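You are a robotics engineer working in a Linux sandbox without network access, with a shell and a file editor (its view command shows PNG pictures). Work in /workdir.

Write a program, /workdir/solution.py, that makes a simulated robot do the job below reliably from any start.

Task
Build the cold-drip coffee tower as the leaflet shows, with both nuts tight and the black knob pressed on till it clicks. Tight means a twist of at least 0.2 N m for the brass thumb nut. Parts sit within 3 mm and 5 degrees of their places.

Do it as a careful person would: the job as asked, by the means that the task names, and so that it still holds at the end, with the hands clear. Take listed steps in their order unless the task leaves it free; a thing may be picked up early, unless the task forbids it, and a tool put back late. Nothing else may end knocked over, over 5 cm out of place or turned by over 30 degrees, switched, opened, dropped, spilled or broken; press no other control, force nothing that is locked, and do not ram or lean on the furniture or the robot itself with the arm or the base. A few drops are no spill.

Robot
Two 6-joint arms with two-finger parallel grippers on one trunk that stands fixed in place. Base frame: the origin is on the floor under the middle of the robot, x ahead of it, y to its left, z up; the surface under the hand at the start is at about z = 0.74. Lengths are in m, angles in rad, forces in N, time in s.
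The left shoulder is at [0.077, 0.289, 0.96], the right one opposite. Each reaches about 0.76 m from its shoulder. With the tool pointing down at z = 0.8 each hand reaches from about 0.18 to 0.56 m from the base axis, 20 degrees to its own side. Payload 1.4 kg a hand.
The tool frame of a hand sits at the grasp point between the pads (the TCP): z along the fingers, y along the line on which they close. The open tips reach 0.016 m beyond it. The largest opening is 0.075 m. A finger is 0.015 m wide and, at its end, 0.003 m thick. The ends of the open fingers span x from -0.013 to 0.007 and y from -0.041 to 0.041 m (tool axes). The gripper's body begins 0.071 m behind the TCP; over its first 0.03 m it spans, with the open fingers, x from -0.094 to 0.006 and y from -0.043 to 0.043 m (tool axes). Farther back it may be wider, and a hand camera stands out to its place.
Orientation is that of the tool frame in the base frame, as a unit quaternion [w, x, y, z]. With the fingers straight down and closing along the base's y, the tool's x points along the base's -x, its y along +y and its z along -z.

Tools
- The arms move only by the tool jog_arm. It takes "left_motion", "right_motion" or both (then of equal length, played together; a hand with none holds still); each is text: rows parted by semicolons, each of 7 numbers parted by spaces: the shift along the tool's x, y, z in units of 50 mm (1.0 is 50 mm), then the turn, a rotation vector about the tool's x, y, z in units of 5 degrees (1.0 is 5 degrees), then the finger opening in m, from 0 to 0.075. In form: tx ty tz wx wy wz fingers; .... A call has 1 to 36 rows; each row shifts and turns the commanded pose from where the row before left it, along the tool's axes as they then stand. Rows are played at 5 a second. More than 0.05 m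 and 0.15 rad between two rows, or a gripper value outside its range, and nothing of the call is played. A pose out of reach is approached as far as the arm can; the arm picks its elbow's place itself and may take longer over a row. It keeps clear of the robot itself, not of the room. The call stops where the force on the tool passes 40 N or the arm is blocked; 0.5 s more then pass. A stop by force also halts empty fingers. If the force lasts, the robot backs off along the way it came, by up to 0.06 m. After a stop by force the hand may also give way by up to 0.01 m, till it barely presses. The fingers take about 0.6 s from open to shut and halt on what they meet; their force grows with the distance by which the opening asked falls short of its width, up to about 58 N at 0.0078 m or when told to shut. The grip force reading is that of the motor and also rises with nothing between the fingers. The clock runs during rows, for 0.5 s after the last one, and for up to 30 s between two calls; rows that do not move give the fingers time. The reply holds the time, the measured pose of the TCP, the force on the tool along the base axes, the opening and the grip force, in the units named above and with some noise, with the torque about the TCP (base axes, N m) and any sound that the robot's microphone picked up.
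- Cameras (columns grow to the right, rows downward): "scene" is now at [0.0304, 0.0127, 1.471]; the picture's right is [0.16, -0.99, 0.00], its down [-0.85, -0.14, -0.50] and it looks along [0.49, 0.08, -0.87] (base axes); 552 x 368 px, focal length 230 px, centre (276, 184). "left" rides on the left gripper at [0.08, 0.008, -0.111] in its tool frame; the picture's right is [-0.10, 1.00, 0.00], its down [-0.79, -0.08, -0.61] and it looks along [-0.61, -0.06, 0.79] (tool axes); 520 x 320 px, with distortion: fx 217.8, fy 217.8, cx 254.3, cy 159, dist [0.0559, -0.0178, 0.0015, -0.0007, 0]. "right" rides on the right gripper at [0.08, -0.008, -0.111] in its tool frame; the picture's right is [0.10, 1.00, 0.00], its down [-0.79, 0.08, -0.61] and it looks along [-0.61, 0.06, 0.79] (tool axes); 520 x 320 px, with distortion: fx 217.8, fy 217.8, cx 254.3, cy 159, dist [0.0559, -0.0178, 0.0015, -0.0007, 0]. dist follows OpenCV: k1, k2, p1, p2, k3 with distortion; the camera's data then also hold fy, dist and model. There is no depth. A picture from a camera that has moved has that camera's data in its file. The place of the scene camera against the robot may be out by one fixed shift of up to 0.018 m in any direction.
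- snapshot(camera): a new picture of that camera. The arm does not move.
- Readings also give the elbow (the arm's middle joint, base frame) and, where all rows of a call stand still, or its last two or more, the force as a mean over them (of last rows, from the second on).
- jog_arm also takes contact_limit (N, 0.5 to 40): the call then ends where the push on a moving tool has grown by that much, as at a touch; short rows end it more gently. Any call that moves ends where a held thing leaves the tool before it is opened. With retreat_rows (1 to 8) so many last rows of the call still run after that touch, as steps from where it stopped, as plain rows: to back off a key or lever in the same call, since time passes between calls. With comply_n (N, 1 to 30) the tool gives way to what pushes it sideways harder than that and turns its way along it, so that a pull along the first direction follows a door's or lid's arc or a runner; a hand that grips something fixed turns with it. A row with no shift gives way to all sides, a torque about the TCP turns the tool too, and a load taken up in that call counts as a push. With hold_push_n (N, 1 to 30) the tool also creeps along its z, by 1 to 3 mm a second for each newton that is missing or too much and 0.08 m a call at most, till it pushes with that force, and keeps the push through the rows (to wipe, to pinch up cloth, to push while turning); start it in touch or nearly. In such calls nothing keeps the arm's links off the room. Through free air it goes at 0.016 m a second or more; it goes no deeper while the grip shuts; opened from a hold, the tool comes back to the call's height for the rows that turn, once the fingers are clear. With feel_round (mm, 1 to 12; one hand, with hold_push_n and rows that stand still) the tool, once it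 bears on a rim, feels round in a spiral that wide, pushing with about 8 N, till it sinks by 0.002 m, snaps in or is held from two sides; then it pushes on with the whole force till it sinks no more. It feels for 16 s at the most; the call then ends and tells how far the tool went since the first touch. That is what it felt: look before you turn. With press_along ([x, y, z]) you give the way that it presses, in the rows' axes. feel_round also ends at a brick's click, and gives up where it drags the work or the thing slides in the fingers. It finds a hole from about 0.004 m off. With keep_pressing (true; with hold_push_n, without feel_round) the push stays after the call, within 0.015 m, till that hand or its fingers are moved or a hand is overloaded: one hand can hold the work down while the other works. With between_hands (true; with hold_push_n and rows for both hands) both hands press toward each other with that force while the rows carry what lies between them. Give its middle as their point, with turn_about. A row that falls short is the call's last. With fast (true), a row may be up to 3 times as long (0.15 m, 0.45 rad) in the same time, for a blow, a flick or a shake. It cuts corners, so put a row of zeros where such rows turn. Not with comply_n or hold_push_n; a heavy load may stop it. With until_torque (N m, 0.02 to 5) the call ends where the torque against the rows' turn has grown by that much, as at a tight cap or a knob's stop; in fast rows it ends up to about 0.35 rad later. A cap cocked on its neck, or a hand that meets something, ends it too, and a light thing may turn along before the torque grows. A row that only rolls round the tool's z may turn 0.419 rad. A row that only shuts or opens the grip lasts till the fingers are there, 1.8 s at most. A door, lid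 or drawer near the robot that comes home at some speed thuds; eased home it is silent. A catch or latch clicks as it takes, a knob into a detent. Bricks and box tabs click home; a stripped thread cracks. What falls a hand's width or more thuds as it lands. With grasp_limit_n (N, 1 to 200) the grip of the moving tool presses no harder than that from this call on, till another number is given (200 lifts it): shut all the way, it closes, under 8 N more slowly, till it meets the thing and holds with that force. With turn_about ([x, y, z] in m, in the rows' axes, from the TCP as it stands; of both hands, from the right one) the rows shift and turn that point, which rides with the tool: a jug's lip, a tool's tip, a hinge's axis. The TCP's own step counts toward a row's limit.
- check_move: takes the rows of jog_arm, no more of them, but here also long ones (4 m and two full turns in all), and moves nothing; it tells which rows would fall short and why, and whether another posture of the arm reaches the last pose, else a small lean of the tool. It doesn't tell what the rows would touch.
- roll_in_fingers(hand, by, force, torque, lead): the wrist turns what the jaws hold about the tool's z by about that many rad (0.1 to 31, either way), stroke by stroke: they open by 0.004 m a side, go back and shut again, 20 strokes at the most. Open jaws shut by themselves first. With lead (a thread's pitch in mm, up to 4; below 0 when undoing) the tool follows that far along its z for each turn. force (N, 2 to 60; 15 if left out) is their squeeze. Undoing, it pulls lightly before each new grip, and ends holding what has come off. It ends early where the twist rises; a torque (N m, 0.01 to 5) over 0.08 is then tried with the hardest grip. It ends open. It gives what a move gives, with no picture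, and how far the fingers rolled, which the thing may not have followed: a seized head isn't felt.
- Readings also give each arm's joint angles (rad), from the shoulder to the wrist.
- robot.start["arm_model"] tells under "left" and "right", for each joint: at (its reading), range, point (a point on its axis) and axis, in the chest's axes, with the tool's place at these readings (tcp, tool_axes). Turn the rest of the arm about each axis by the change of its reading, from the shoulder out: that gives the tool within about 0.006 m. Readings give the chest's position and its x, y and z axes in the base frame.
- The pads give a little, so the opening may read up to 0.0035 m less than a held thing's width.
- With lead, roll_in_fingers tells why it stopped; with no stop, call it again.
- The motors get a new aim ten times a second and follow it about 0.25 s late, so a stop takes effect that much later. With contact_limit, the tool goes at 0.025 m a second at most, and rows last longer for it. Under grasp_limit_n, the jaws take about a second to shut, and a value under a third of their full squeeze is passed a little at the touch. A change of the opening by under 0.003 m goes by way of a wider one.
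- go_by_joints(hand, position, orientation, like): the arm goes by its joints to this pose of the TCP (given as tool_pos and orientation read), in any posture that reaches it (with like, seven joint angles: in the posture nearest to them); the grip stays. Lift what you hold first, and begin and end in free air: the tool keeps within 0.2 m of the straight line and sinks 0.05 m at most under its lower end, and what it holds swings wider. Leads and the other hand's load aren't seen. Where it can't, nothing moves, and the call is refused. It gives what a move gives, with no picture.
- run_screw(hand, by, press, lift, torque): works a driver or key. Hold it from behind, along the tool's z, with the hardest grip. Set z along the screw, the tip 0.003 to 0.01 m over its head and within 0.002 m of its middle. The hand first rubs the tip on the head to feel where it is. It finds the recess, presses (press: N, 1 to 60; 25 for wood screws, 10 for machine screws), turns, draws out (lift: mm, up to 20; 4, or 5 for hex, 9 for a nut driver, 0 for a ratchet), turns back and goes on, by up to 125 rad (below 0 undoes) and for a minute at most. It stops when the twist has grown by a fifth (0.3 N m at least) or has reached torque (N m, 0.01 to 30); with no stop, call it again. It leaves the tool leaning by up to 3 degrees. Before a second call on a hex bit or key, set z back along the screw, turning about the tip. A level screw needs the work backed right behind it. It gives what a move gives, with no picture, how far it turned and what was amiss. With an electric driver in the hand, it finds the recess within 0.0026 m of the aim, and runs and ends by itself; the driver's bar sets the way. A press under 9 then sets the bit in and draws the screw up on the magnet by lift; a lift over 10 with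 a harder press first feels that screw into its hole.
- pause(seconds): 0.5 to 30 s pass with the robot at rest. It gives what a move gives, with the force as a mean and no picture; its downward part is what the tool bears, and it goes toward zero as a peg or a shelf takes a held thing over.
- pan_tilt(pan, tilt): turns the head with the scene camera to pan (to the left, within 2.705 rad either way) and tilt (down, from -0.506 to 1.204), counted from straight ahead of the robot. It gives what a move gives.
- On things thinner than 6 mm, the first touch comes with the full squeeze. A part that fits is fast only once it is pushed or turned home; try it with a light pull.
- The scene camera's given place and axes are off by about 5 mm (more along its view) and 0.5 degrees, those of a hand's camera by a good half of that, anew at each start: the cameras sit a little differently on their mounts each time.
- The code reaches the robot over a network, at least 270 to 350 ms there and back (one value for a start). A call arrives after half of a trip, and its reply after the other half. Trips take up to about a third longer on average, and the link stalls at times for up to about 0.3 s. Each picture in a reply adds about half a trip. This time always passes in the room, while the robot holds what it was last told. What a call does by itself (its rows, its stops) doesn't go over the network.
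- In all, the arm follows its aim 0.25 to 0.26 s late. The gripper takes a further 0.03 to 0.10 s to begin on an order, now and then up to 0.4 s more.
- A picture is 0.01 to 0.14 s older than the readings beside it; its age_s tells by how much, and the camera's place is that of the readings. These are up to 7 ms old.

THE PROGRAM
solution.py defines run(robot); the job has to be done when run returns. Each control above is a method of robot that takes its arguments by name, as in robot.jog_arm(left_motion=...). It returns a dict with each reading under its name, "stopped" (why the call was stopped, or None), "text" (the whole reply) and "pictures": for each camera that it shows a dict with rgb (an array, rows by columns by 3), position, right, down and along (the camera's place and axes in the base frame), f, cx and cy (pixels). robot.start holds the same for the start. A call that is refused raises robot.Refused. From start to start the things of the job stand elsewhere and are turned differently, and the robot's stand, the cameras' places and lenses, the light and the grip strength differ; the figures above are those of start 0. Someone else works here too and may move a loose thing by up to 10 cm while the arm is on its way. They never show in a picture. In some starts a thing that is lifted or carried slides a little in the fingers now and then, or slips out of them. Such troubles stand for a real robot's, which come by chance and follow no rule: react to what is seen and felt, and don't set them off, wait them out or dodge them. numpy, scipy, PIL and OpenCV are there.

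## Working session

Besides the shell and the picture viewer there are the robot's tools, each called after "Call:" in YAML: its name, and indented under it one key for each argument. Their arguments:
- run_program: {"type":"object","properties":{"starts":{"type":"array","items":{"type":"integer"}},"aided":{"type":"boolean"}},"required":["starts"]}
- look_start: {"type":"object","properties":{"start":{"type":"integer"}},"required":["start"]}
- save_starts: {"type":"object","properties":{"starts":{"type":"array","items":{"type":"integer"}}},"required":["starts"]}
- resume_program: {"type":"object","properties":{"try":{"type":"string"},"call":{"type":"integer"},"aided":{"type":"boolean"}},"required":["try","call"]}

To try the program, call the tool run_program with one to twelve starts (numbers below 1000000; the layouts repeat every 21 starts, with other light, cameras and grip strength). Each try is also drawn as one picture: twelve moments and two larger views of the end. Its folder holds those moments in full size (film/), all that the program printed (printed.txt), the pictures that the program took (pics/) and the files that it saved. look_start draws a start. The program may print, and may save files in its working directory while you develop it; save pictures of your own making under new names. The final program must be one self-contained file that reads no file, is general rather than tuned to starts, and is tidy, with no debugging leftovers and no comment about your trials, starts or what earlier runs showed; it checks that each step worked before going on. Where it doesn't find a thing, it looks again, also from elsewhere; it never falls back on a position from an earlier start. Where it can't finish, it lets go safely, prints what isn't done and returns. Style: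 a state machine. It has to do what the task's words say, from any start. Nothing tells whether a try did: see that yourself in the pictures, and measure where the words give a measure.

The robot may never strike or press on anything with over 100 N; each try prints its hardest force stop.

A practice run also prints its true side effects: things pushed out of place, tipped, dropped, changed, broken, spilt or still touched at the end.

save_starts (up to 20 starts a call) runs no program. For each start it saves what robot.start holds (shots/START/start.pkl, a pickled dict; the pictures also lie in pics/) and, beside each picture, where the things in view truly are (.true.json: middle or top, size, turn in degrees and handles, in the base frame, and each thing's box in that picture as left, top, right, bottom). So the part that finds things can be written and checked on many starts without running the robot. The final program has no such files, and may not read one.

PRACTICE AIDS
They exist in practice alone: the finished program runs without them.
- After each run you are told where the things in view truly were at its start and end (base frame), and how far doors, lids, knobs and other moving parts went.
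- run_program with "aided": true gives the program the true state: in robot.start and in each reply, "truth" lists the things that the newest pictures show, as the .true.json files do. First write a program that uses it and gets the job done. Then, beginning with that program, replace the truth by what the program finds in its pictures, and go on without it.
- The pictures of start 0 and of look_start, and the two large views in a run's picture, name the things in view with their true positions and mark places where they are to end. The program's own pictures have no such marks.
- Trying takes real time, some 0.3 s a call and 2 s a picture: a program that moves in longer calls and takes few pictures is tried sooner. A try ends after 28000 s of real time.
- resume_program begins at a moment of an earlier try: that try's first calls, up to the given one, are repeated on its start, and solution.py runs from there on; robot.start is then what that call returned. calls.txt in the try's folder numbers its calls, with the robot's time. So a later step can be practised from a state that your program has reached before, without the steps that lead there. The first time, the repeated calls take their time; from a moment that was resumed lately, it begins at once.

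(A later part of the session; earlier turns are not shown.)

```bash
cd /workdir; cat src/h_arm.py
```

```text
# ---------------------------------------------------------------- driving an arm

STIFFNESS = np.array([80.0, 80, 80, 10, 10, 10])
LEAD = np.array([0, 0, 0, 0.7, 0.7, 0.7])
OPEN = 0.075


class Friction:
    """Learns for each joint the middle and the half width of the band in which its aim does not move it."""

    def __init__(self, hand):
        self.hand, self.x = hand, np.c_[[0, -2, -3, -1, 0, 0], [8, 18, 16, 15, 13.5, 13.5]] * 1e-3
        self.P = np.tile(np.diag([0.004, 0.002]) ** 2, (6, 1, 1))

    def drag(self, q):
        """The band of the shoulder and of the elbow widens with the weight that they bear."""
        return np.array([1, 0.33, 0.42, 1, 1, 1]) + np.array([0, 0.12, 0.115, 0, 0, 0]) * abs(gravity_torque(self.hand, q))

    def aim(self, q, sense=0):
        return q + self.x[:, 0] + sense * self.drag(q) * self.x[:, 1]

    def forget(self, middle):
        self.P[:, 0, 0] += np.square(middle)
        self.P[:, 1, 1] += np.square(middle / 5)

    def learn(self, q, sense, short):
        """Takes in how far the joints stopped short after going in this sense."""
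        H = np.c_[abs(sense), sense * self.drag(q)]
        PH = np.einsum("nij,nj->ni", self.P, H)
        gain = PH / ((H * PH).sum(1, keepdims=True) + 0.0027 ** 2)
        self.x += gain * np.clip(short, -0.02, 0.02)[:, None]
        self.P -= gain[:, :, None] * PH[:, None, :]


class Arm:
    """Takes one arm through true poses of its tool, aiming each joint ahead by what its friction holds back."""

    def __init__(self, robot, world, hand):
        self.robot, self.world, self.hand = robot, world, hand
        self.command, self.friction = self.q, Friction(hand)
        self.opening, self.reply, self.heard = OPEN, robot.start, ""

    @property
    def q(self):
        return self.world.arms[self.hand].q

    @property
    def tool(self):
        return self.world.tool(self.hand)

    @property
    def width(self):
        return self.world.arms[self.hand].opening

    @property
    def held(self):
        return next((body for body in self.world.present() if body.parent == self.hand), None)

    def reading(self, name):
        return np.array(self.reply[f"{self.hand}_{name}"])

    def shape(self, opening=None):
        return Hand(self.world, self.hand, self.width if opening is None else opening, self.held)

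    def play(self, aims, openings=None, **options):
        """Sends joint aims as rows."""
        openings = np.broadcast_to(self.opening if openings is None else openings, len(aims))
        rows = []
        for aim_, opening in zip(aims, openings):
            before, after = forward(self.hand, self.command), forward(self.hand, aim_)
            count = int(max(norm(after.p - before.p) / 0.048, norm(rotvec(before.R.T @ after.R)) / 0.145)) + 1
            for pose in blend(before, after, np.arange(1, count + 1) / count):
                step = before.inverse() @ pose
                rows.append(" ".join(f"{x:.6f}" for x in (*step.p / 0.05, *rotvec(step.R) / (5 * DEG), opening)))
                before = pose
            self.command = aim_
        self.opening = openings[-1]
        for first in range(0, len(rows), 36):
            self.reply = self.robot.jog_arm(**{self.hand + "_motion": ";".join(rows[first:first + 36])}, **options)
            self.world.read(self.reply)
            self.heard += self.reply["text"]
            if self.reply["stopped"]:
                self.command = self.q
                raise Trouble(f"the {self.hand} arm {self.reply['stopped']}")
            if "out of reach" in self.reply["text"]:
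                self.anchor()
                raise Trouble(f"the {self.hand} arm fell short")

    def anchor(self):
        """Makes the commanded pose a known one again, after a row fell short."""
        self.command = self.q
        tool = forward(self.hand, self.q)
        self.reply = self.robot.go_by_joints(hand=self.hand, position=tool.p.tolist(), like=np.insert(self.q, 2, 0).tolist(),
                                             orientation=np.roll(Rotation.from_matrix(tool.R).as_quat(), 1).tolist())
        self.world.read(self.reply)

    def aims(self, path):
        """Aims that draw the joints along a path of readings, and the sense in which each joint went last."""
        path = np.asarray(path)
        path = path + LEAD * np.diff(path, axis=0, append=path[-1:])
        at, sense, out = self.q, np.zeros(6), []
        for q in path:
            moves = (abs(q - at) > 0.0012) | ((q - at) * sense > 0)
            sense, at = np.where(moves, np.sign(q - at), sense), np.where(moves, q, at)
            out.append(self.friction.aim(at, sense))
        return out, sense, at

    def drive(self, path):
        """Follows joint readings through free air, one a row, and leaves the joints at ease."""
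        self.friction.forget(0.0006 + 0.008 * min(norm(path[-1] - self.q), 0.8))
        aims, sense, end = self.aims(path)
        self.play(aims + [aims[-1]] * 2 + [self.friction.aim(end)])
        note("DRIVE", self.hand, self.held and self.held.kind, *sense.astype(int), *(aims[-1] - self.q) / MM, *(end - self.q) / MM, *self.q)
        if abs(end - self.q).max() > 0.032:
            raise Trouble(f"the {self.hand} arm is held back")
        self.friction.learn(self.q, sense, end - self.q)

    def press(self, path, point, force, rest=3):
        """Follows joint readings while a force at a point builds up."""
        aims, load = self.aims(path)[0], self.load(point, force)
        self.play([aim_ + load * min((i + 1) / 3, 1) for i, aim_ in enumerate(aims + aims[-1:] * rest)])

    def load(self, point, force, torque=(0, 0, 0)):
        """The joints' offsets that exert a force at a point and a torque."""
        return jacobian(self.hand, self.q, point).T @ np.r_[force, torque] / STIFFNESS

    def readings(self, poses):
        path = self.world.readings_for(self.hand, poses)
        if joint_room(path).min() < -0.1:
            raise Trouble(f"the {self.hand} arm cannot reach that far")
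        return path

    def line(self, *poses, pace=0.006):
        """Joint readings along straight ways through the poses, pace metres apart."""
        corners = [self.tool, *poses]
        return self.readings(join([blend(a, b, np.linspace(0, 1, int(way(a, b) / pace) + 2)[1:])
                                   for a, b in zip(corners, corners[1:])]))

    def glide(self, *poses, pace=0.006):
        self.drive(self.line(*poses, pace=pace))

    def trim(self, point, shift, swing=None):
        """Steps of the shoulder and the wrist alone that shift a point, and perhaps swing the tool about the vertical."""
        joints, rows = ([1, 3, 4], [0, 1, 2]) if swing is None else ([1, 3, 4, 5], [0, 1, 2, 5])
        J, steps = jacobian(self.hand, self.q, point)[np.ix_(rows, joints)], np.zeros(6)
        steps[joints] = np.linalg.solve(J.T @ J + 1e-4 * np.eye(len(joints)), J.T @ np.r_[shift, swing or 0][:len(rows)])
        return steps

    def travel(self, goal, short_of=0.0):
        """Goes to the pose by a clear route, slowing down at corners and where it is narrow.

        It halts where the clearance falls below short_of for good, and gives the poses that are left.
        """
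        room, hand = Room(self.world, self.hand), self.shape()
        corners = room.route(self.tool, goal, hand)
        if corners is None:
            raise Trouble(f"no clear route for the {self.hand} arm")
        rows = []
        for a, b in zip(corners, corners[1:]):
            shares = np.linspace(0, 1, int(way(a, b) / 0.005) + 2)
            gap = room.gap(blend(a, b, shares), hand)
            gap = np.min([np.roll(np.pad(gap, 3, "edge"), shift)[3:-3] for shift in range(-3, 4)], 0)
            pace = np.minimum(np.clip(1.1 * gap, 0.006, 0.03), 0.008 + 0.6 * way(a, b) * np.minimum(shares, 1 - shares))
            time = np.r_[0, np.cumsum(np.diff(shares) * way(a, b) / pace[1:])]
            rows.append(blend(a, b, np.interp(np.linspace(0, time[-1], int(time[-1]) + 2)[1:], time, shares)))
        rows = join(rows)
        last = max(np.nonzero(room.gap(rows, hand) >= short_of)[0], default=0) if short_of else len(rows.p) - 1
        self.drive(self.readings(rows[:last + 1]))
        return rows[last:]

    def fingers(self, opening, force=None):
        """Sets the opening with the joints at ease."""
        options = {} if force is None else {"grasp_limit_n": force}
        self.play([self.friction.aim(self.q)] * 2, [self.opening, opening], **options)
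        if force is None and self.width < opening - 0.0025 < OPEN - 0.0025:
            self.play([self.command], self.width - 0.001)
```

```bash
cd /workdir; cat src/i_plan.py
```

```text
# ---------------------------------------------------------------- what goes where, and how it is held

class Grip:
    """How a kind of part is held, in mm: its width there, and the height of the fingertips or of the pads' middle.

    The fingertips may land on the tower while the part is still short of its seat by drop.
    """

    def __init__(self, width, tips=None, pads=None, pitches=range(-10, 46, 5), force=20, lift=25, drop=0, inside=False):
        self.width, self.tips, self.pads, self.force = width * MM, tips, pads, force
        self.pitches, self.lift, self.drop, self.inside = np.array(pitches) * DEG, lift * MM, drop * MM, inside
        self.opening = 0.004 if inside else min(self.width + 0.016, OPEN)
        self.release = self.width if inside else self.width + 0.001

    def tool(self, pitch):
        """The tool's pose in the part's frame."""
        R = aim(0, pitch)
        if self.pads:
            return Pose(MM * (self.pads * UP - R @ [0, 0, 5]), R)
        across = 1.75 + 3.5 * np.sin(pitch)
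        sunk = max((7.5 - across) * np.sin(pitch), (-4 - across) * np.sin(pitch))
        return Pose(MM * ((self.tips + sunk) * UP - R @ [across, 0, 16]), R)


GRIPS = {
    "cork": Grip(59.6, tips=3.5, drop=1.5, pitches=range(-20, 61, 5)), "carafe": Grip(58, pads=44, pitches=range(0, 61, 5)),
    "funnel": Grip(57.6, tips=5.5, drop=0.5, pitches=range(-20, 61, 5)), "pillar": Grip(17.6, pads=77, pitches=range(20, 81, 5), force=30, lift=55),
    "shelf": Grip(30, tips=1.5, inside=True), "collar": Grip(49.6, tips=7, drop=1),
    "amber": Grip(52, pads=52, pitches=range(0, 61, 5)), "filter": Grip(12, tips=33),
    "dish": Grip(51.6, tips=5, drop=0.5), "nut": Grip(26, tips=3), "flask": Grip(58, pads=63, pitches=range(0, 66, 5)),
    "needle": Grip(11.2, pads=61, pitches=range(25, 81, 5), lift=40), "lid": Grip(58, tips=4.5, drop=1),
    "knob": Grip(23.3, tips=12, force=40),
}


class Job:
    """One part's place in the base's frame, in mm. It first meets the tower when it is entry above that place."""

    def __init__(self, name, kind, x, z, entry, host=None):
        self.name, self.kind, self.host = name, kind, host
        self.place, self.entry, self.grip = np.array([x, 0, z]) * MM, entry * MM, GRIPS[kind]
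        self.body = None


def leaflet_jobs():
    def on_rods(name, kind, z):
        return [Job(f"{name} {n}", kind, x, z, ROD_TOP - z) for n, x in ((1, -ROD_X), (2, ROD_X))]

    return [Job("cork mat", "cork", 0, 18, 5), Job("carafe", "carafe", 0, 27.5, 0),
            Job("funnel lid", "funnel", 0, 79, 6, "carafe"), *on_rods("lower pillar", "pillar", 18),
            Job("lower shelf", "shelf", 0, 108, 126), Job("lower collar", "collar", 0, 110, 8, "lower shelf"),
            Job("amber cylinder", "amber", 0, 108.5, 17.5, "lower collar"),
            Job("filter disc", "filter", 0, 128.5, 45.5, "amber cylinder"),
            Job("drip dish", "dish", 0, 168.7, 5.3, "amber cylinder"), *on_rods("upper pillar", "pillar", 118),
            Job("upper shelf", "shelf", 0, 208, 26), *on_rods("nut", "nut", 218),
            Job("upper collar", "collar", 0, 210, 8, "upper shelf"),
            Job("water flask", "flask", 0, 208.5, 17.5, "upper collar"),
            Job("needle", "needle", 0, 228.5, 82.5, "water flask"), Job("wooden lid", "lid", 0, 280.8, 27.7, "needle"),
            Job("knob", "knob", 0, 294.5, 14, "needle")]


YAWS = np.arange(-180, 180, 6) * DEG
HOVER = 0.016


def height_of(body):
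    return max(top_of(piece, Pose()) for piece in body.pieces if piece.solid)


def clearing_height(body, hold):
    """How far the tool rises from its hold until the fingertips are well above the part."""
    return height_of(body) - hold.outward(np.array(FINGER_SECTIONS[0]) * MM)[:, 2].min() + 0.012


class Plan:
    """A hand, its hold on a part, and the tool's headings where it takes the part and where it leaves it."""

    def __init__(self, cost, hand, body, hold, take_yaw, leave_yaw):
        self.cost, self.hand, self.body, self.hold = cost, hand, body, hold
        self.take_yaw, self.leave_yaw = take_yaw, leave_yaw

    def tool(self, point, yaw):
        return Pose(point, turn(2, yaw)) @ self.hold


def least_gap(room, tools, hand, shifts, gap, landing=False):
    """Lessens each gap that is still open to the least one at these shifts of the tool."""
    gap = gap.copy()
    for shift in shifts:
        live = gap > 0
        if live.any():
            gap[live] = np.minimum(gap[live], room.gap(tools.shifted(shift)[live], hand, landing))
    return gap


def way_out_gap(room, tools, hand, gap):
    """The same for the best of some straight ways up and back from each pose."""
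    back, best = np.cross(tools.R[..., 1], -UP), 0 * gap - 1
    for rise in (np.pi / 2, 0.9, 0.1):
        along = np.cos(rise) * back + np.sin(rise) * UP
        wanted = np.where(best < np.minimum(gap, 0.012), gap, -1)
        first = least_gap(room, tools, hand, [0.035 * along, 0.07 * along], wanted)
        out = room.gap(tools.shifted(0.07 * along), hand) >= 0.02 if (first > 0).any() else False
        rest = least_gap(room, tools, hand, [0.1 * along, 0.13 * along], np.where(out, -1, first))
        best = np.maximum(best, np.where(out, first, rest))
    return best


def column_costs(room, tools, stages):
    """For each tool pose, the cost of going straight up and then away; stages are (hand's shape, heights, landing)."""
    gap, play = np.full(len(tools.p), WIDE), np.ones(len(tools.p))
    for _, heights, _ in stages:
        for height in (min(heights), max(heights)):
            play = np.minimum(play, joint_room(room.world.readings_for(room.hand, tools.shifted(height * UP))))
    gap[play <= JOINT_MARGIN] = -1
    for hand, heights, landing in stages:
        gap = least_gap(room, tools, hand, np.outer(heights, UP), gap, landing)
    gap = way_out_gap(room, tools.shifted(heights[-1] * UP), hand, gap)
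    q = room.world.readings_for(room.hand, tools)
    cost = (0.009 / (np.maximum(gap, 0) + 0.002)) ** 2 + 0.025 / np.maximum(play, 0.01) + 0.1 * (q[:, 4] - np.pi / 2) ** 2
    return np.where(gap > 0, cost + 0.05 * q[:, 5] ** 2 + 0.15 * q[:, 5] ** 4, np.inf)


def steps_up(height):
    return np.linspace(0, height, int(height / 0.02) + 2)


def take_costs(world, hand, body, grip, hold, yaws):
    tools = Pose(world.pose(body).p, turn(2, yaws)) @ hold
    clear = clearing_height(body, hold)
    empty, full = Hand(world, hand, grip.opening), Hand(world, hand, grip.width, body, hold.inverse())
    return column_costs(Room(world, hand, [body], alone=True), tools,
                        [(empty, steps_up(clear), True), (full, [grip.lift], False), (empty, [clear], False)])


def leave_costs(world, hand, body, grip, hold, yaws, seat, entry):
    tools = Pose(seat + grip.drop * UP, turn(2, yaws)) @ hold
    empty = Hand(world, hand, grip.release)
    top = max(entry + HOVER, clearing_height(body, hold))
    return column_costs(Room(world, hand, [body], alone=True), tools, [(empty, steps_up(top), True)])


def plans(world, body, grip, seat, entry):
    """Ways to take the body and set it on the seat, the best first."""
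    found = []
    for hand in SIDE:
        for pitch in grip.pitches:
            hold = grip.tool(pitch)
            take = take_costs(world, hand, body, grip, hold, YAWS)
            if np.isinf(take.min()):
                continue
            yaws = YAWS + wrap(seat.yaw - (0 if body.round else world.pose(body).yaw), np.pi)
            leave = leave_costs(world, hand, body, grip, hold, yaws, seat.p, entry)
            if body.round:
                i, j = take.argmin(), leave.argmin()
            else:
                i, flip = np.unravel_index((take[:, None] + np.c_[leave, np.roll(leave, len(YAWS) // 2)]).argmin(),
                                           (len(YAWS), 2))
                j = i - flip * (len(YAWS) // 2)
            cost = take[i] + leave[j] + 0.8 * (pitch - 0.2) ** 2
            if np.isfinite(cost):
                found.append(Plan(cost, hand, body, hold, YAWS[i], yaws[j]))
                found[-1].note = (round(pitch / DEG), round(take[i], 1), round(leave[j], 1))
    return sorted(found, key=lambda plan: plan.cost)


def lookout(world, hand, tool):
    """A free pose well above this one, from which the hand's camera sees what is about."""
    back = np.cross(tool.R[:, 1], -UP)
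    poses = tool.shifted(np.array([length * (np.cos(rise) * back + np.sin(rise) * UP)
                                   for length in (0.09, 0.07, 0.12, 0.05, 0.03, 0) for rise in (1.57, 1.1, 0.6)]))
    return poses[np.minimum(Room(world, hand).gap(poses, Hand(world, hand, OPEN)), 0.015).argmax()]


def watching_pose(world, hand, points, worker_ways):
    """A pose from which this hand's camera sees the points from the side, clear of the other hand's work."""
    worker = OTHER[hand]
    target, lens = points.mean(0), world.mount(hand)
    distance, pitch, yaw = (a.ravel() for a in np.meshgrid((0.25, 0.3, 0.36, 0.44), np.arange(10, 71, 15) * DEG, YAWS[::2]))
    sight = aim(yaw, pitch + 30 * DEG)[..., 2]
    tools = Pose(target - distance[:, None] * sight - aim(yaw, pitch) @ lens.p, aim(yaw, pitch))
    own = unit((target - (worker_ways[0] @ world.mount(worker)).p)[:2])
    merit = (0.1 + (sight[:, 0] * own[1] - sight[:, 1] * own[0]) ** 2) / distance ** 1.5
    now, ahead = world.posture(), []
    for tool in worker_ways:
        world.set_posture({worker: (world.readings_for(worker, tool), world.arms[worker].opening)})
        ahead.append(world.robot_pieces(worker))
    world.set_posture(now)
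    room = Room(world, hand, extra=sum(ahead, []))
    merit *= np.minimum(tools.p[:, 2], (tools @ lens).p[:, 2]) > TABLE_Z + 0.115
    merit[merit > 0] *= room.gap(tools[merit > 0], Hand(world, hand, OPEN)) > 0.022
    covers = ahead[0] + world.pieces([body for body in world.present() if body.parent != worker])
    best = [i for i in np.argsort(-merit)[:25] if merit[i] > 0]
    for i in best:
        eye = (tools[i] @ lens).p
        merit[i] *= 0.05 + 1 - hidden(points + 0.035 * unit(eye - points), eye, covers).mean()
    return tools[max(best, key=lambda i: merit[i])] if best else None
```

```bash
cd /workdir; cat src/j_build.py; cat dev/harness.py dev/x.py
```

```text
# ---------------------------------------------------------------- keeping track of the table

IN_HAND = np.array([0.0015, 0.0003, 0.0015, 0.012, 0.05, 0.012])
SLIDE = np.array([0.001, 0, 0.001, 0.004, 0.025, 0.004])


def note(*words):
    pass


def fit_of(sightings):
    weights = [min(len(s.X), 60) for s in sightings]
    return np.dot(weights, [s.fit for s in sightings]) / (sum(weights) + 3)


class Eyes:
    """Takes pictures and keeps the world's parts in line with them."""

    def __init__(self, robot, world):
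        self.robot, self.world = robot, world
        self.views, self.seen, self.moved = [], {}, []

    def picture(self, camera):
        return self.world.view(camera, self.robot.snapshot(camera=camera)["pictures"][camera])

    def study(self, views, only=None):
        self.seen = {body: seen for body, seen in self.seen.items() if only and body not in only}
        for view in views:
            for body, sighting in self.world.see(view, only).items():
                self.seen.setdefault(body, []).append(sighting)

    def fit(self, body):
        return fit_of(self.seen.get(body, []))

    def in_sight(self, body):
        return any(len(s.X) >= 25 and s.share > 0.3 for s in self.seen.get(body, []))

    def amiss(self, body):
        return self.in_sight(body) and max(s.fit for s in self.seen[body]) < 0.4

    def family(self, body):
        return [body] + [other for other in self.world.present() if other.parent is body]

    def look(self, *cameras):
        """Takes pictures, and seeks what they do not show at its place."""
        self.views = [self.picture(camera) for camera in cameras]
        self.study(self.views)
        for body in self.world.present():
            if body.known and self.amiss(body):
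                before = self.world.pose(body)
                if self.refit(body) or body.parent is None and self.refind(body):
                    note("MOVED", body.kind, (self.world.pose(body).p - before.p) / MM, self.fit(body))
                    if way(before, self.world.pose(body)) > 0.005:
                        self.moved.append(body)
                else:
                    note("amiss", body.kind, self.fit(body))

    def attempt(self, body, change):
        """Keeps a change to the body only if the pictures then show it well."""
        saved, seen = self.world.save(), dict(self.seen)
        if change():
            self.study(self.views, self.family(body))
            if self.in_sight(body) and max(s.fit for s in self.seen[body]) > 0.55:
                return True
        self.world.restore(saved)
        self.seen = seen
        return False

    def refit(self, body):
        if body.parent in SIDE:
            sigma = 7 * SLIDE
        elif body.parent is None:
            sigma = spread(0.007, 0, 0, 0 if body.round else 0.08)
        else:
            sigma = spread(0.003, 0.003, 0.08, 0)
        return self.attempt(body, lambda: self.world.loosen(body, sigma) or True)

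    def refind(self, body):
        near = norm(grid_points(0) - self.world.pose(body).p) < 0.13

        def seek():
            body.known = False
            return Finder(self.world, self.views).find(body, near & (self.world.table.inside(grid_points(0)) > 0))
        return self.attempt(body, seek)

    def seek(self, views):
        """Seeks all parts whose place is unknown."""
        finder = Finder(self.world, views)
        self.world.table = finder.table()
        allowed = self.world.table.inside(grid_points(0)) > -0.01
        for body in self.world.bodies:
            if not body.known:
                finder.find(body, allowed)


# ---------------------------------------------------------------- the state machine

def tool_at(x, y, z, yaw, pitch):
    return Pose((x, y, z), aim(yaw * DEG, pitch * DEG))


PARKED = {"left": tool_at(0.28, 0.3, 1.09, -5, 20), "right": tool_at(0.3, -0.42, 1.07, 5, 20)}
SURVEY = [{"left": tool_at(0.36, 0.31, 1.1, -15, 25), "right": tool_at(0.36, -0.26, 1.1, 25, 25)},
          {"left": tool_at(0.24, 0.26, 1.0, -10, 0), "right": tool_at(0.24, -0.1, 1.0, 15, 0)},
          {"left": tool_at(0.32, 0.27, 1.02, -50, 15), "right": tool_at(0.32, -0.12, 1.02, 50, 15)}]


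class Builder:
    """Each state is a method that returns the next state."""

    def __init__(self, robot):
        self.robot, self.world = robot, World(robot.start)
        self.arms = {hand: Arm(robot, self.world, hand) for hand in SIDE}
        self.eyes = Eyes(robot, self.world)
        self.jobs, self.job, self.plan = leaflet_jobs(), None, None
        world = self.world
        for kind in PROBES:
            for _ in range(max(1, sum(job.kind == kind for job in self.jobs))):
                world.add(kind)
        self.base, rack = world.of_kind("base")[0], world.of_kind("rack")[0]
        for x, y in PEGS:
            world.put(world.add("pillar"), rack, Pose(np.array([x, y, RACK_TOP]) * MM), spread(4e-4, 1e-4, 4e-3, 1e-3))
        world.put(world.add("needle"), rack, Pose(np.array([*SOCKET, SOCKET_TOP]) * MM), spread(4e-4, 1e-4, 8e-3, 1e-3))

    @property
    def arm(self):
        return self.arms[self.plan.hand]

    @property
    def helper(self):
        return self.arms[OTHER[self.plan.hand]]

    @property
    def body(self):
        return self.plan.body

    @property
    def host(self):
        return next((job.body for job in self.jobs if job.name == self.job.host), None)

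    # -- places

    def seat(self):
        """Where the present job's part belongs: in line with the part that takes it, or at its place on the base."""
        seat = self.world.pose(self.base) @ Pose(self.job.place)
        if self.host:
            seat.p[:2] = self.world.pose(self.host).outward(UP[None] * height_of(self.host))[0, :2]
        return seat

    def taking(self, height=0.0):
        return self.plan.tool(self.world.pose(self.body).p + height * UP, self.plan.take_yaw)

    def carrying(self, height):
        """The tool's pose that holds the part upright at this height above its seat."""
        seat, held = self.seat(), self.body.pose
        R = turn(2, self.plan.leave_yaw) @ self.plan.hold.R
        R = rot(np.cross(R @ held.R[:, 2], seat.R[:, 2])) @ R
        if not self.body.round:
            R = turn(2, wrap(seat.yaw - Pose(R=R @ held.R).yaw, np.pi)) @ R
        return Pose(seat.p + height * seat.R[:, 2] - R @ held.p, R)

    @property
    def point(self):
        return self.world.pose(self.body).p

    def offset(self):
        """The part's place against its seat."""
        return self.point - self.seat().p

    def park(self, arm):
        if way(arm.tool, PARKED[arm.hand]) > 0.03:
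            arm.travel(PARKED[arm.hand])

    def look(self):
        self.eyes.look(self.arm.hand, self.helper.hand)

    def touched(self):
        """Allows for the tower and the held part having been shifted by a touch."""
        self.world.loosen(self.base, spread(0.0012, 0, 0, 0.008))
        if self.host:
            self.world.loosen(self.host, spread(0.0006, 0, 0, 0))
        if self.arm.held:
            self.world.loosen(self.body, SLIDE)

    # -- states

    def survey(self):
        eyes, views = self.eyes, []
        for poses in SURVEY:
            for hand, arm in self.arms.items():
                arm.travel(poses[hand])
            cameras = [*SIDE] if views else ["scene", *SIDE]
            views += [eyes.picture(camera) for camera in cameras]
            if len(views) == 3:
                eyes.seek(views[:1])
            eyes.study(views[-len(cameras):])
            for body, sightings in eyes.seen.items():
                body.sightings = getattr(body, "sightings", []) + sightings
        for body in self.world.present():
            if body.parent is None and fit_of(getattr(body, "sightings", [])) < 0.5:
                body.known = False
        for body in self.world.bodies + [f for a in self.world.arms.values() for f in a.fingers]:
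            body.sightings = []
        eyes.seek(views)
        return self.choose

    def choose(self):
        self.job = next((job for job in self.jobs if job.body is None), None)
        if self.job is None:
            return None
        seat = self.seat()
        options = [plan for body in self.world.present() if body.kind == self.job.kind and not body.built
                   for plan in plans(self.world, body, self.job.grip, seat, self.job.entry)]
        if not options:
            raise Trouble("no way to take the part to its place")
        self.plan = min(options, key=lambda plan: plan.cost)
        note("PLAN", self.job.name, self.plan.hand, *self.plan.note, self.plan.take_yaw / DEG, self.plan.leave_yaw / DEG)
        self.park(self.helper)
        return self.approach

    def approach(self):
        """Looks at the part from well above, then from just over it."""
        arm, grip = self.arm, self.job.grip
        clear = clearing_height(self.body, self.plan.hold) + 0.004
        arm.travel(lookout(self.world, arm.hand, self.taking(clear)))
        arm.fingers(grip.opening)
        self.eyes.moved = []
        self.eyes.look(arm.hand, "scene")
        if not self.eyes.moved:
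            arm.travel(self.taking(clear))
            self.eyes.look(arm.hand)
        note("approach", self.eyes.fit(self.body), (arm.tool.p - self.taking(clear).p) / MM)
        if self.eyes.moved:
            return self.choose
        if self.eyes.amiss(self.body):
            raise Trouble("the part is not where it was")
        return self.grasp

    def grasp(self):
        arm, grip, body = self.arm, self.job.grip, self.body
        arm.glide(self.taking(clearing_height(body, self.plan.hold) - 0.005), self.taking(0.0015), pace=0.005)
        for _ in range(5):
            miss = self.taking().p - arm.tool.p
            note("grasp miss", miss / MM)
            if norm(miss[:2]) < 0.0015 and abs(miss[2]) < 0.001:
                break
            arm.drive([arm.q + arm.trim(arm.tool.p, miss)])
        before = arm.tool
        arm.fingers(grip.width + 0.02 if grip.inside else 0, grip.force)
        note("width", arm.width / MM, arm.reading("grasp_force"), (arm.tool.p - before.p) / MM)
        if abs(arm.width - grip.width) > 0.005:
            raise Trouble("the fingers did not close on the part")
        held = arm.tool.inverse() @ self.world.pose(body)
        held.p[1] = 0
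        self.world.put(body, arm.hand, held, IN_HAND)
        arm.friction.forget(0.005)
        arm.glide(arm.tool.shifted(grip.lift * UP))
        return self.carry

    def carry(self):
        arm, job = self.arm, self.job
        rest = arm.travel(self.carrying(job.entry + HOVER), short_of=0.012)
        hover, seat = self.carrying(job.entry + HOVER), self.seat()
        mouth = seat.p + UP * (job.entry + np.linspace(-0.02, 0.03, 11))[:, None]
        pose = watching_pose(self.world, self.helper.hand, mouth, [self.carrying(job.entry), self.carrying(0), *rest[::len(rest.p) // 3 + 1]])
        if pose is not None:
            if self.helper.opening < OPEN:
                self.helper.fingers(OPEN)
            self.helper.travel(pose)
        self.look()
        note("carry", self.eyes.fit(self.body), self.offset() / MM, self.body.pose.p / MM, self.world.pose(self.body).tilt / DEG)
        if way(arm.tool, hover) > 0.008:
            arm.travel(self.carrying(job.entry + HOVER))
            self.world.loosen(self.body, SLIDE)
        self.pecks = 0
        return self.align

    def aiming_steps(self):
        """Joint steps that take the part to the mouth of its seat."""
        swing = None if self.body.round else wrap(self.seat().yaw - self.world.pose(self.body).yaw, np.pi)
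        return self.arm.trim(self.point, self.job.entry * UP - self.offset() + self.aside, swing)

    def align(self):
        """Sets the wrist so that a dip of the shoulder alone takes the part through the mouth of its seat."""
        arm, job = self.arm, self.job
        arm.glide(self.carrying(job.entry + 0.005), pace=0.004)
        self.look()
        if norm(self.offset()[:2]) > 0.003 or self.world.pose(self.body).tilt > 2 * DEG:
            arm.glide(self.carrying(job.entry + 0.005), pace=0.004)
        self.aside = np.r_[np.exp(2.4j * self.pecks).real, np.exp(2.4j * self.pecks).imag, 0] * 0.0008 * max(self.pecks - 1, 0) ** 0.6
        for _ in range(8):
            steps = self.aiming_steps()
            dip = jacobian(arm.hand, arm.q, self.point)[2, 1]
            height = -steps[1] * dip
            note("align", self.eyes.fit(self.body), self.offset() / MM, self.world.pose(self.body).tilt / DEG, steps / MM,
                 self.world.doubt(self.body, self.base, self.point) / MM)
            steps[1] = 0 if 0.002 < height < 0.008 else (0.004 - height) / dip
            steps[abs(steps) < [0, 0, 0, 0.0018, 0.0022, 0.005]] = 0
            if not steps.any():
                break
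            arm.drive([arm.q + steps])
        return self.enter

    def enter(self):
        arm, job = self.arm, self.job
        dip = jacobian(arm.hand, arm.q, self.point)[2, 1]
        step = (job.entry - 0.004 - self.offset()[2]) / dip * np.eye(6)[1]
        arm.press(arm.q + np.outer(np.arange(1, 6) / 5, step), self.point, [0, 0, 0], rest=1)
        note("enter", self.offset() / MM - [0, 0, job.entry / MM], arm.reading("wrist_force"))
        depth = max(job.entry - 0.008, 0)
        for force in (1.5, 3.0):
            if self.offset()[2] < depth + job.grip.drop + 0.0015 and (depth or force > 2):
                break
            arm.press(arm.line(self.carrying(depth), pace=0.003), self.point, -force * UP)
            note("press", self.offset() / MM - [0, 0, job.entry / MM], arm.reading("wrist_force"))
        self.touched()
        if self.offset()[2] > max(job.entry - 0.0025, job.grip.drop + 0.0015):
            self.pecks += 1
            if self.pecks > 8:
                raise Trouble("the part does not go in")
            arm.glide(arm.tool.shifted(0.005 * UP))
            return self.align
        return self.lower if depth else self.release

    def lower(self):
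        arm, job = self.arm, self.job
        arm.press(arm.line(self.carrying(0.006), self.carrying(0.003), pace=0.007), self.point, [0, 0, 0])
        note("lower", self.offset() / MM, arm.reading("wrist_force"))
        arm.press(arm.line(self.carrying(0), pace=0.003), self.point, -2.0 * UP)
        note("lower2", self.offset() / MM, arm.reading("wrist_force"))
        return self.release

    def release(self):
        arm, grip, body = self.arm, self.job.grip, self.body
        pose = self.world.pose(self.base).inverse() @ self.world.pose(body)
        room = Room(self.world, arm.hand, [body])
        spare = room.cloud_gap(stack([arm.tool]), arm.shape(grip.width).back, room.obstacles)[0]
        arm.fingers(0.012 if grip.inside else min(grip.width + np.clip(spare - MM, 0.8 * MM, 0.012), OPEN))
        note("release", spare / MM, arm.opening / MM, arm.width / MM)
        self.world.put(body, self.base, Pose([*pose.p[:2], self.job.place[2]], turn(2, pose.yaw)),
                       spread(0.0015, 0.002, 0.05, 1e-3 if body.round else 0.01))
        arm.friction.forget(0.005)
        arm.glide(arm.tool.shifted(clearing_height(body, self.plan.hold) * UP), pace=0.004)
        if spare < 0.012:
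            arm.fingers(0.02)
        self.touched()
        return self.check

    def check(self):
        self.look()
        body = self.body
        note("CHECK", self.job.name, self.eyes.fit(body), (body.pose.p - self.job.place) / MM,
             body.pose.tilt / DEG, self.world.doubt(body, self.base, self.point) / MM)
        self.job.body, body.built = body, True
        return self.choose


import pickle, time, traceback, os, sys
np.set_printoptions(precision=1, suppress=True, linewidth=200)
class Tap:
    def __init__(s, robot):
        s.r, s.start, s.Refused, s.calls, s.time, s.rec = robot, robot.start, robot.Refused, 0, 0, [('start', {}, robot.start)]
    def __getattr__(s, name):
        f = getattr(s.r, name)
        def g(**kw):
            r = f(**kw); s.calls += 1; s.time = r.get('time', s.time)
            s.rec.append((name, kw, {k: v for k, v in r.items() if k != 'pictures'}))
            if 'text' in r and name != 'snapshot':
                odd = [l for l in r['text'].split('\n') if not l.startswith(('left_', 'right_', 'time', 'chest', 'head', 'left joints', 'right joints'))]
                if odd: note('   REPLY', odd)
            return r
        return g
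TAP = None
def note(*words):
    f = lambda w: '%.2f' % w if isinstance(w, (float, np.floating)) else str(w)
    with open('drive.txt' if words[0] == 'DRIVE' else 'log.txt', 'a') as out: out.write('%d %.0f ' % (TAP.calls, TAP.time) + ' '.join(map(f, words)) + '\n')
_see = World.see
def see(w, v, only=None):
    res = _see(w, v, only)
    if only: return res
    dots = {}
    for b, s in res.items(): dots[(b.kind, b.slot)] = (v.project(w.pose(b).outward(s.X)).astype(np.float32), s.fit)
    os.makedirs('see', exist_ok=True)
    pickle.dump((v.camera, cv2.imencode('.png', v.rgb)[1], dots), open('see/%04d_%s.pkl' % (v.number, v.camera), 'wb'))
    return res
World.see = see
_view = World.view
def view(w, camera, picture):
    v = _view(w, camera, picture); v.number = TAP.calls; v.picture = picture; return v
World.view = view
def dump(b, state):
    e = b.eyes; keep = b.robot, e.views, e.seen; b.robot = e.robot = None; e.views, e.seen = [], {}
    for a in b.arms.values(): a.robot = None; a.reply = {k: v for k, v in a.reply.items() if k not in ('pictures', 'truth')}
    os.makedirs('state', exist_ok=True)
    import io
    class P(pickle.Pickler):
        def persistent_id(s, o):
            if isinstance(o, type) and o.__name__ in globals() and globals()[o.__name__] is o and o.__module__ == __name__: return ('c', o.__name__)
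            if isinstance(o, list) and o and hasattr(o[0], 'solid'):
                for k, v in SHAPES.items():
                    if v is o: return ('s', k)
            if isinstance(o, Grip): return ('g', next(k for k, v in GRIPS.items() if v is o)) if o in GRIPS.values() else None
    P(open('state/%04d_%s.pkl' % (TAP.calls, state), 'wb')).dump(b)
    b.robot, e.views, e.seen = keep; e.robot = b.robot
    for a in b.arms.values(): a.robot = b.robot
def load(path, robot):
    class U(pickle.Unpickler):
        def persistent_load(s, i): return {'c': globals(), 's': SHAPES, 'g': GRIPS}[i[0]][i[1]]
    b = U(open(path, 'rb')).load(); b.robot = b.eyes.robot = robot
    for a in b.arms.values(): a.robot = robot
    for a in b.world.arms.values():
        f = Joints('left' if a is b.world.arms['left'] else 'right')
        for x, y in zip(a.fingers + [a.palm], f.fingers + [f.palm]): x.pieces = y.pieces
    for job, new in zip(b.jobs, leaflet_jobs()): job.__dict__.update({**new.__dict__, **{k: v for k, v in job.__dict__.items() if k not in ('place', 'entry', 'grip', 'host')}})
    return b
def begin(robot):
    global TAP
    TAP = Tap(robot)
    if RESUME:
        import glob
        path = sorted(glob.glob('/workdir/runs/%s/state/%04d_%s.pkl' % RESUME))[0]; TAP.calls = RESUME[1]
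        b = load(path, TAP); return b, getattr(b, path[:-4].split('/')[-1][5:])
    b = Builder(TAP); return b, b.survey
def run(robot):
    b, state = begin(robot); t = time.time()
    try:
        state = PREPARE(b) or state
        while state:
            dump(b, state.__name__)
            if UNTIL(b, state.__name__): break
            state = b.step(state) if hasattr(b, 'step') else state()
    except Exception:
        dump(b, 'failed'); note(traceback.format_exc()); print(traceback.format_exc().split('\n')[-2][:200])
    finally:
        note('END real %.0f cpu %.0f' % (time.time() - t, time.process_time())); pickle.dump(TAP.rec[1:], open('rec.pkl', 'wb'))
RESUME = None
UNTIL = lambda b, state: False
PREPARE = lambda b: None
UNTIL=lambda b,s: s=='choose' and b.jobs[12].body is not None
```

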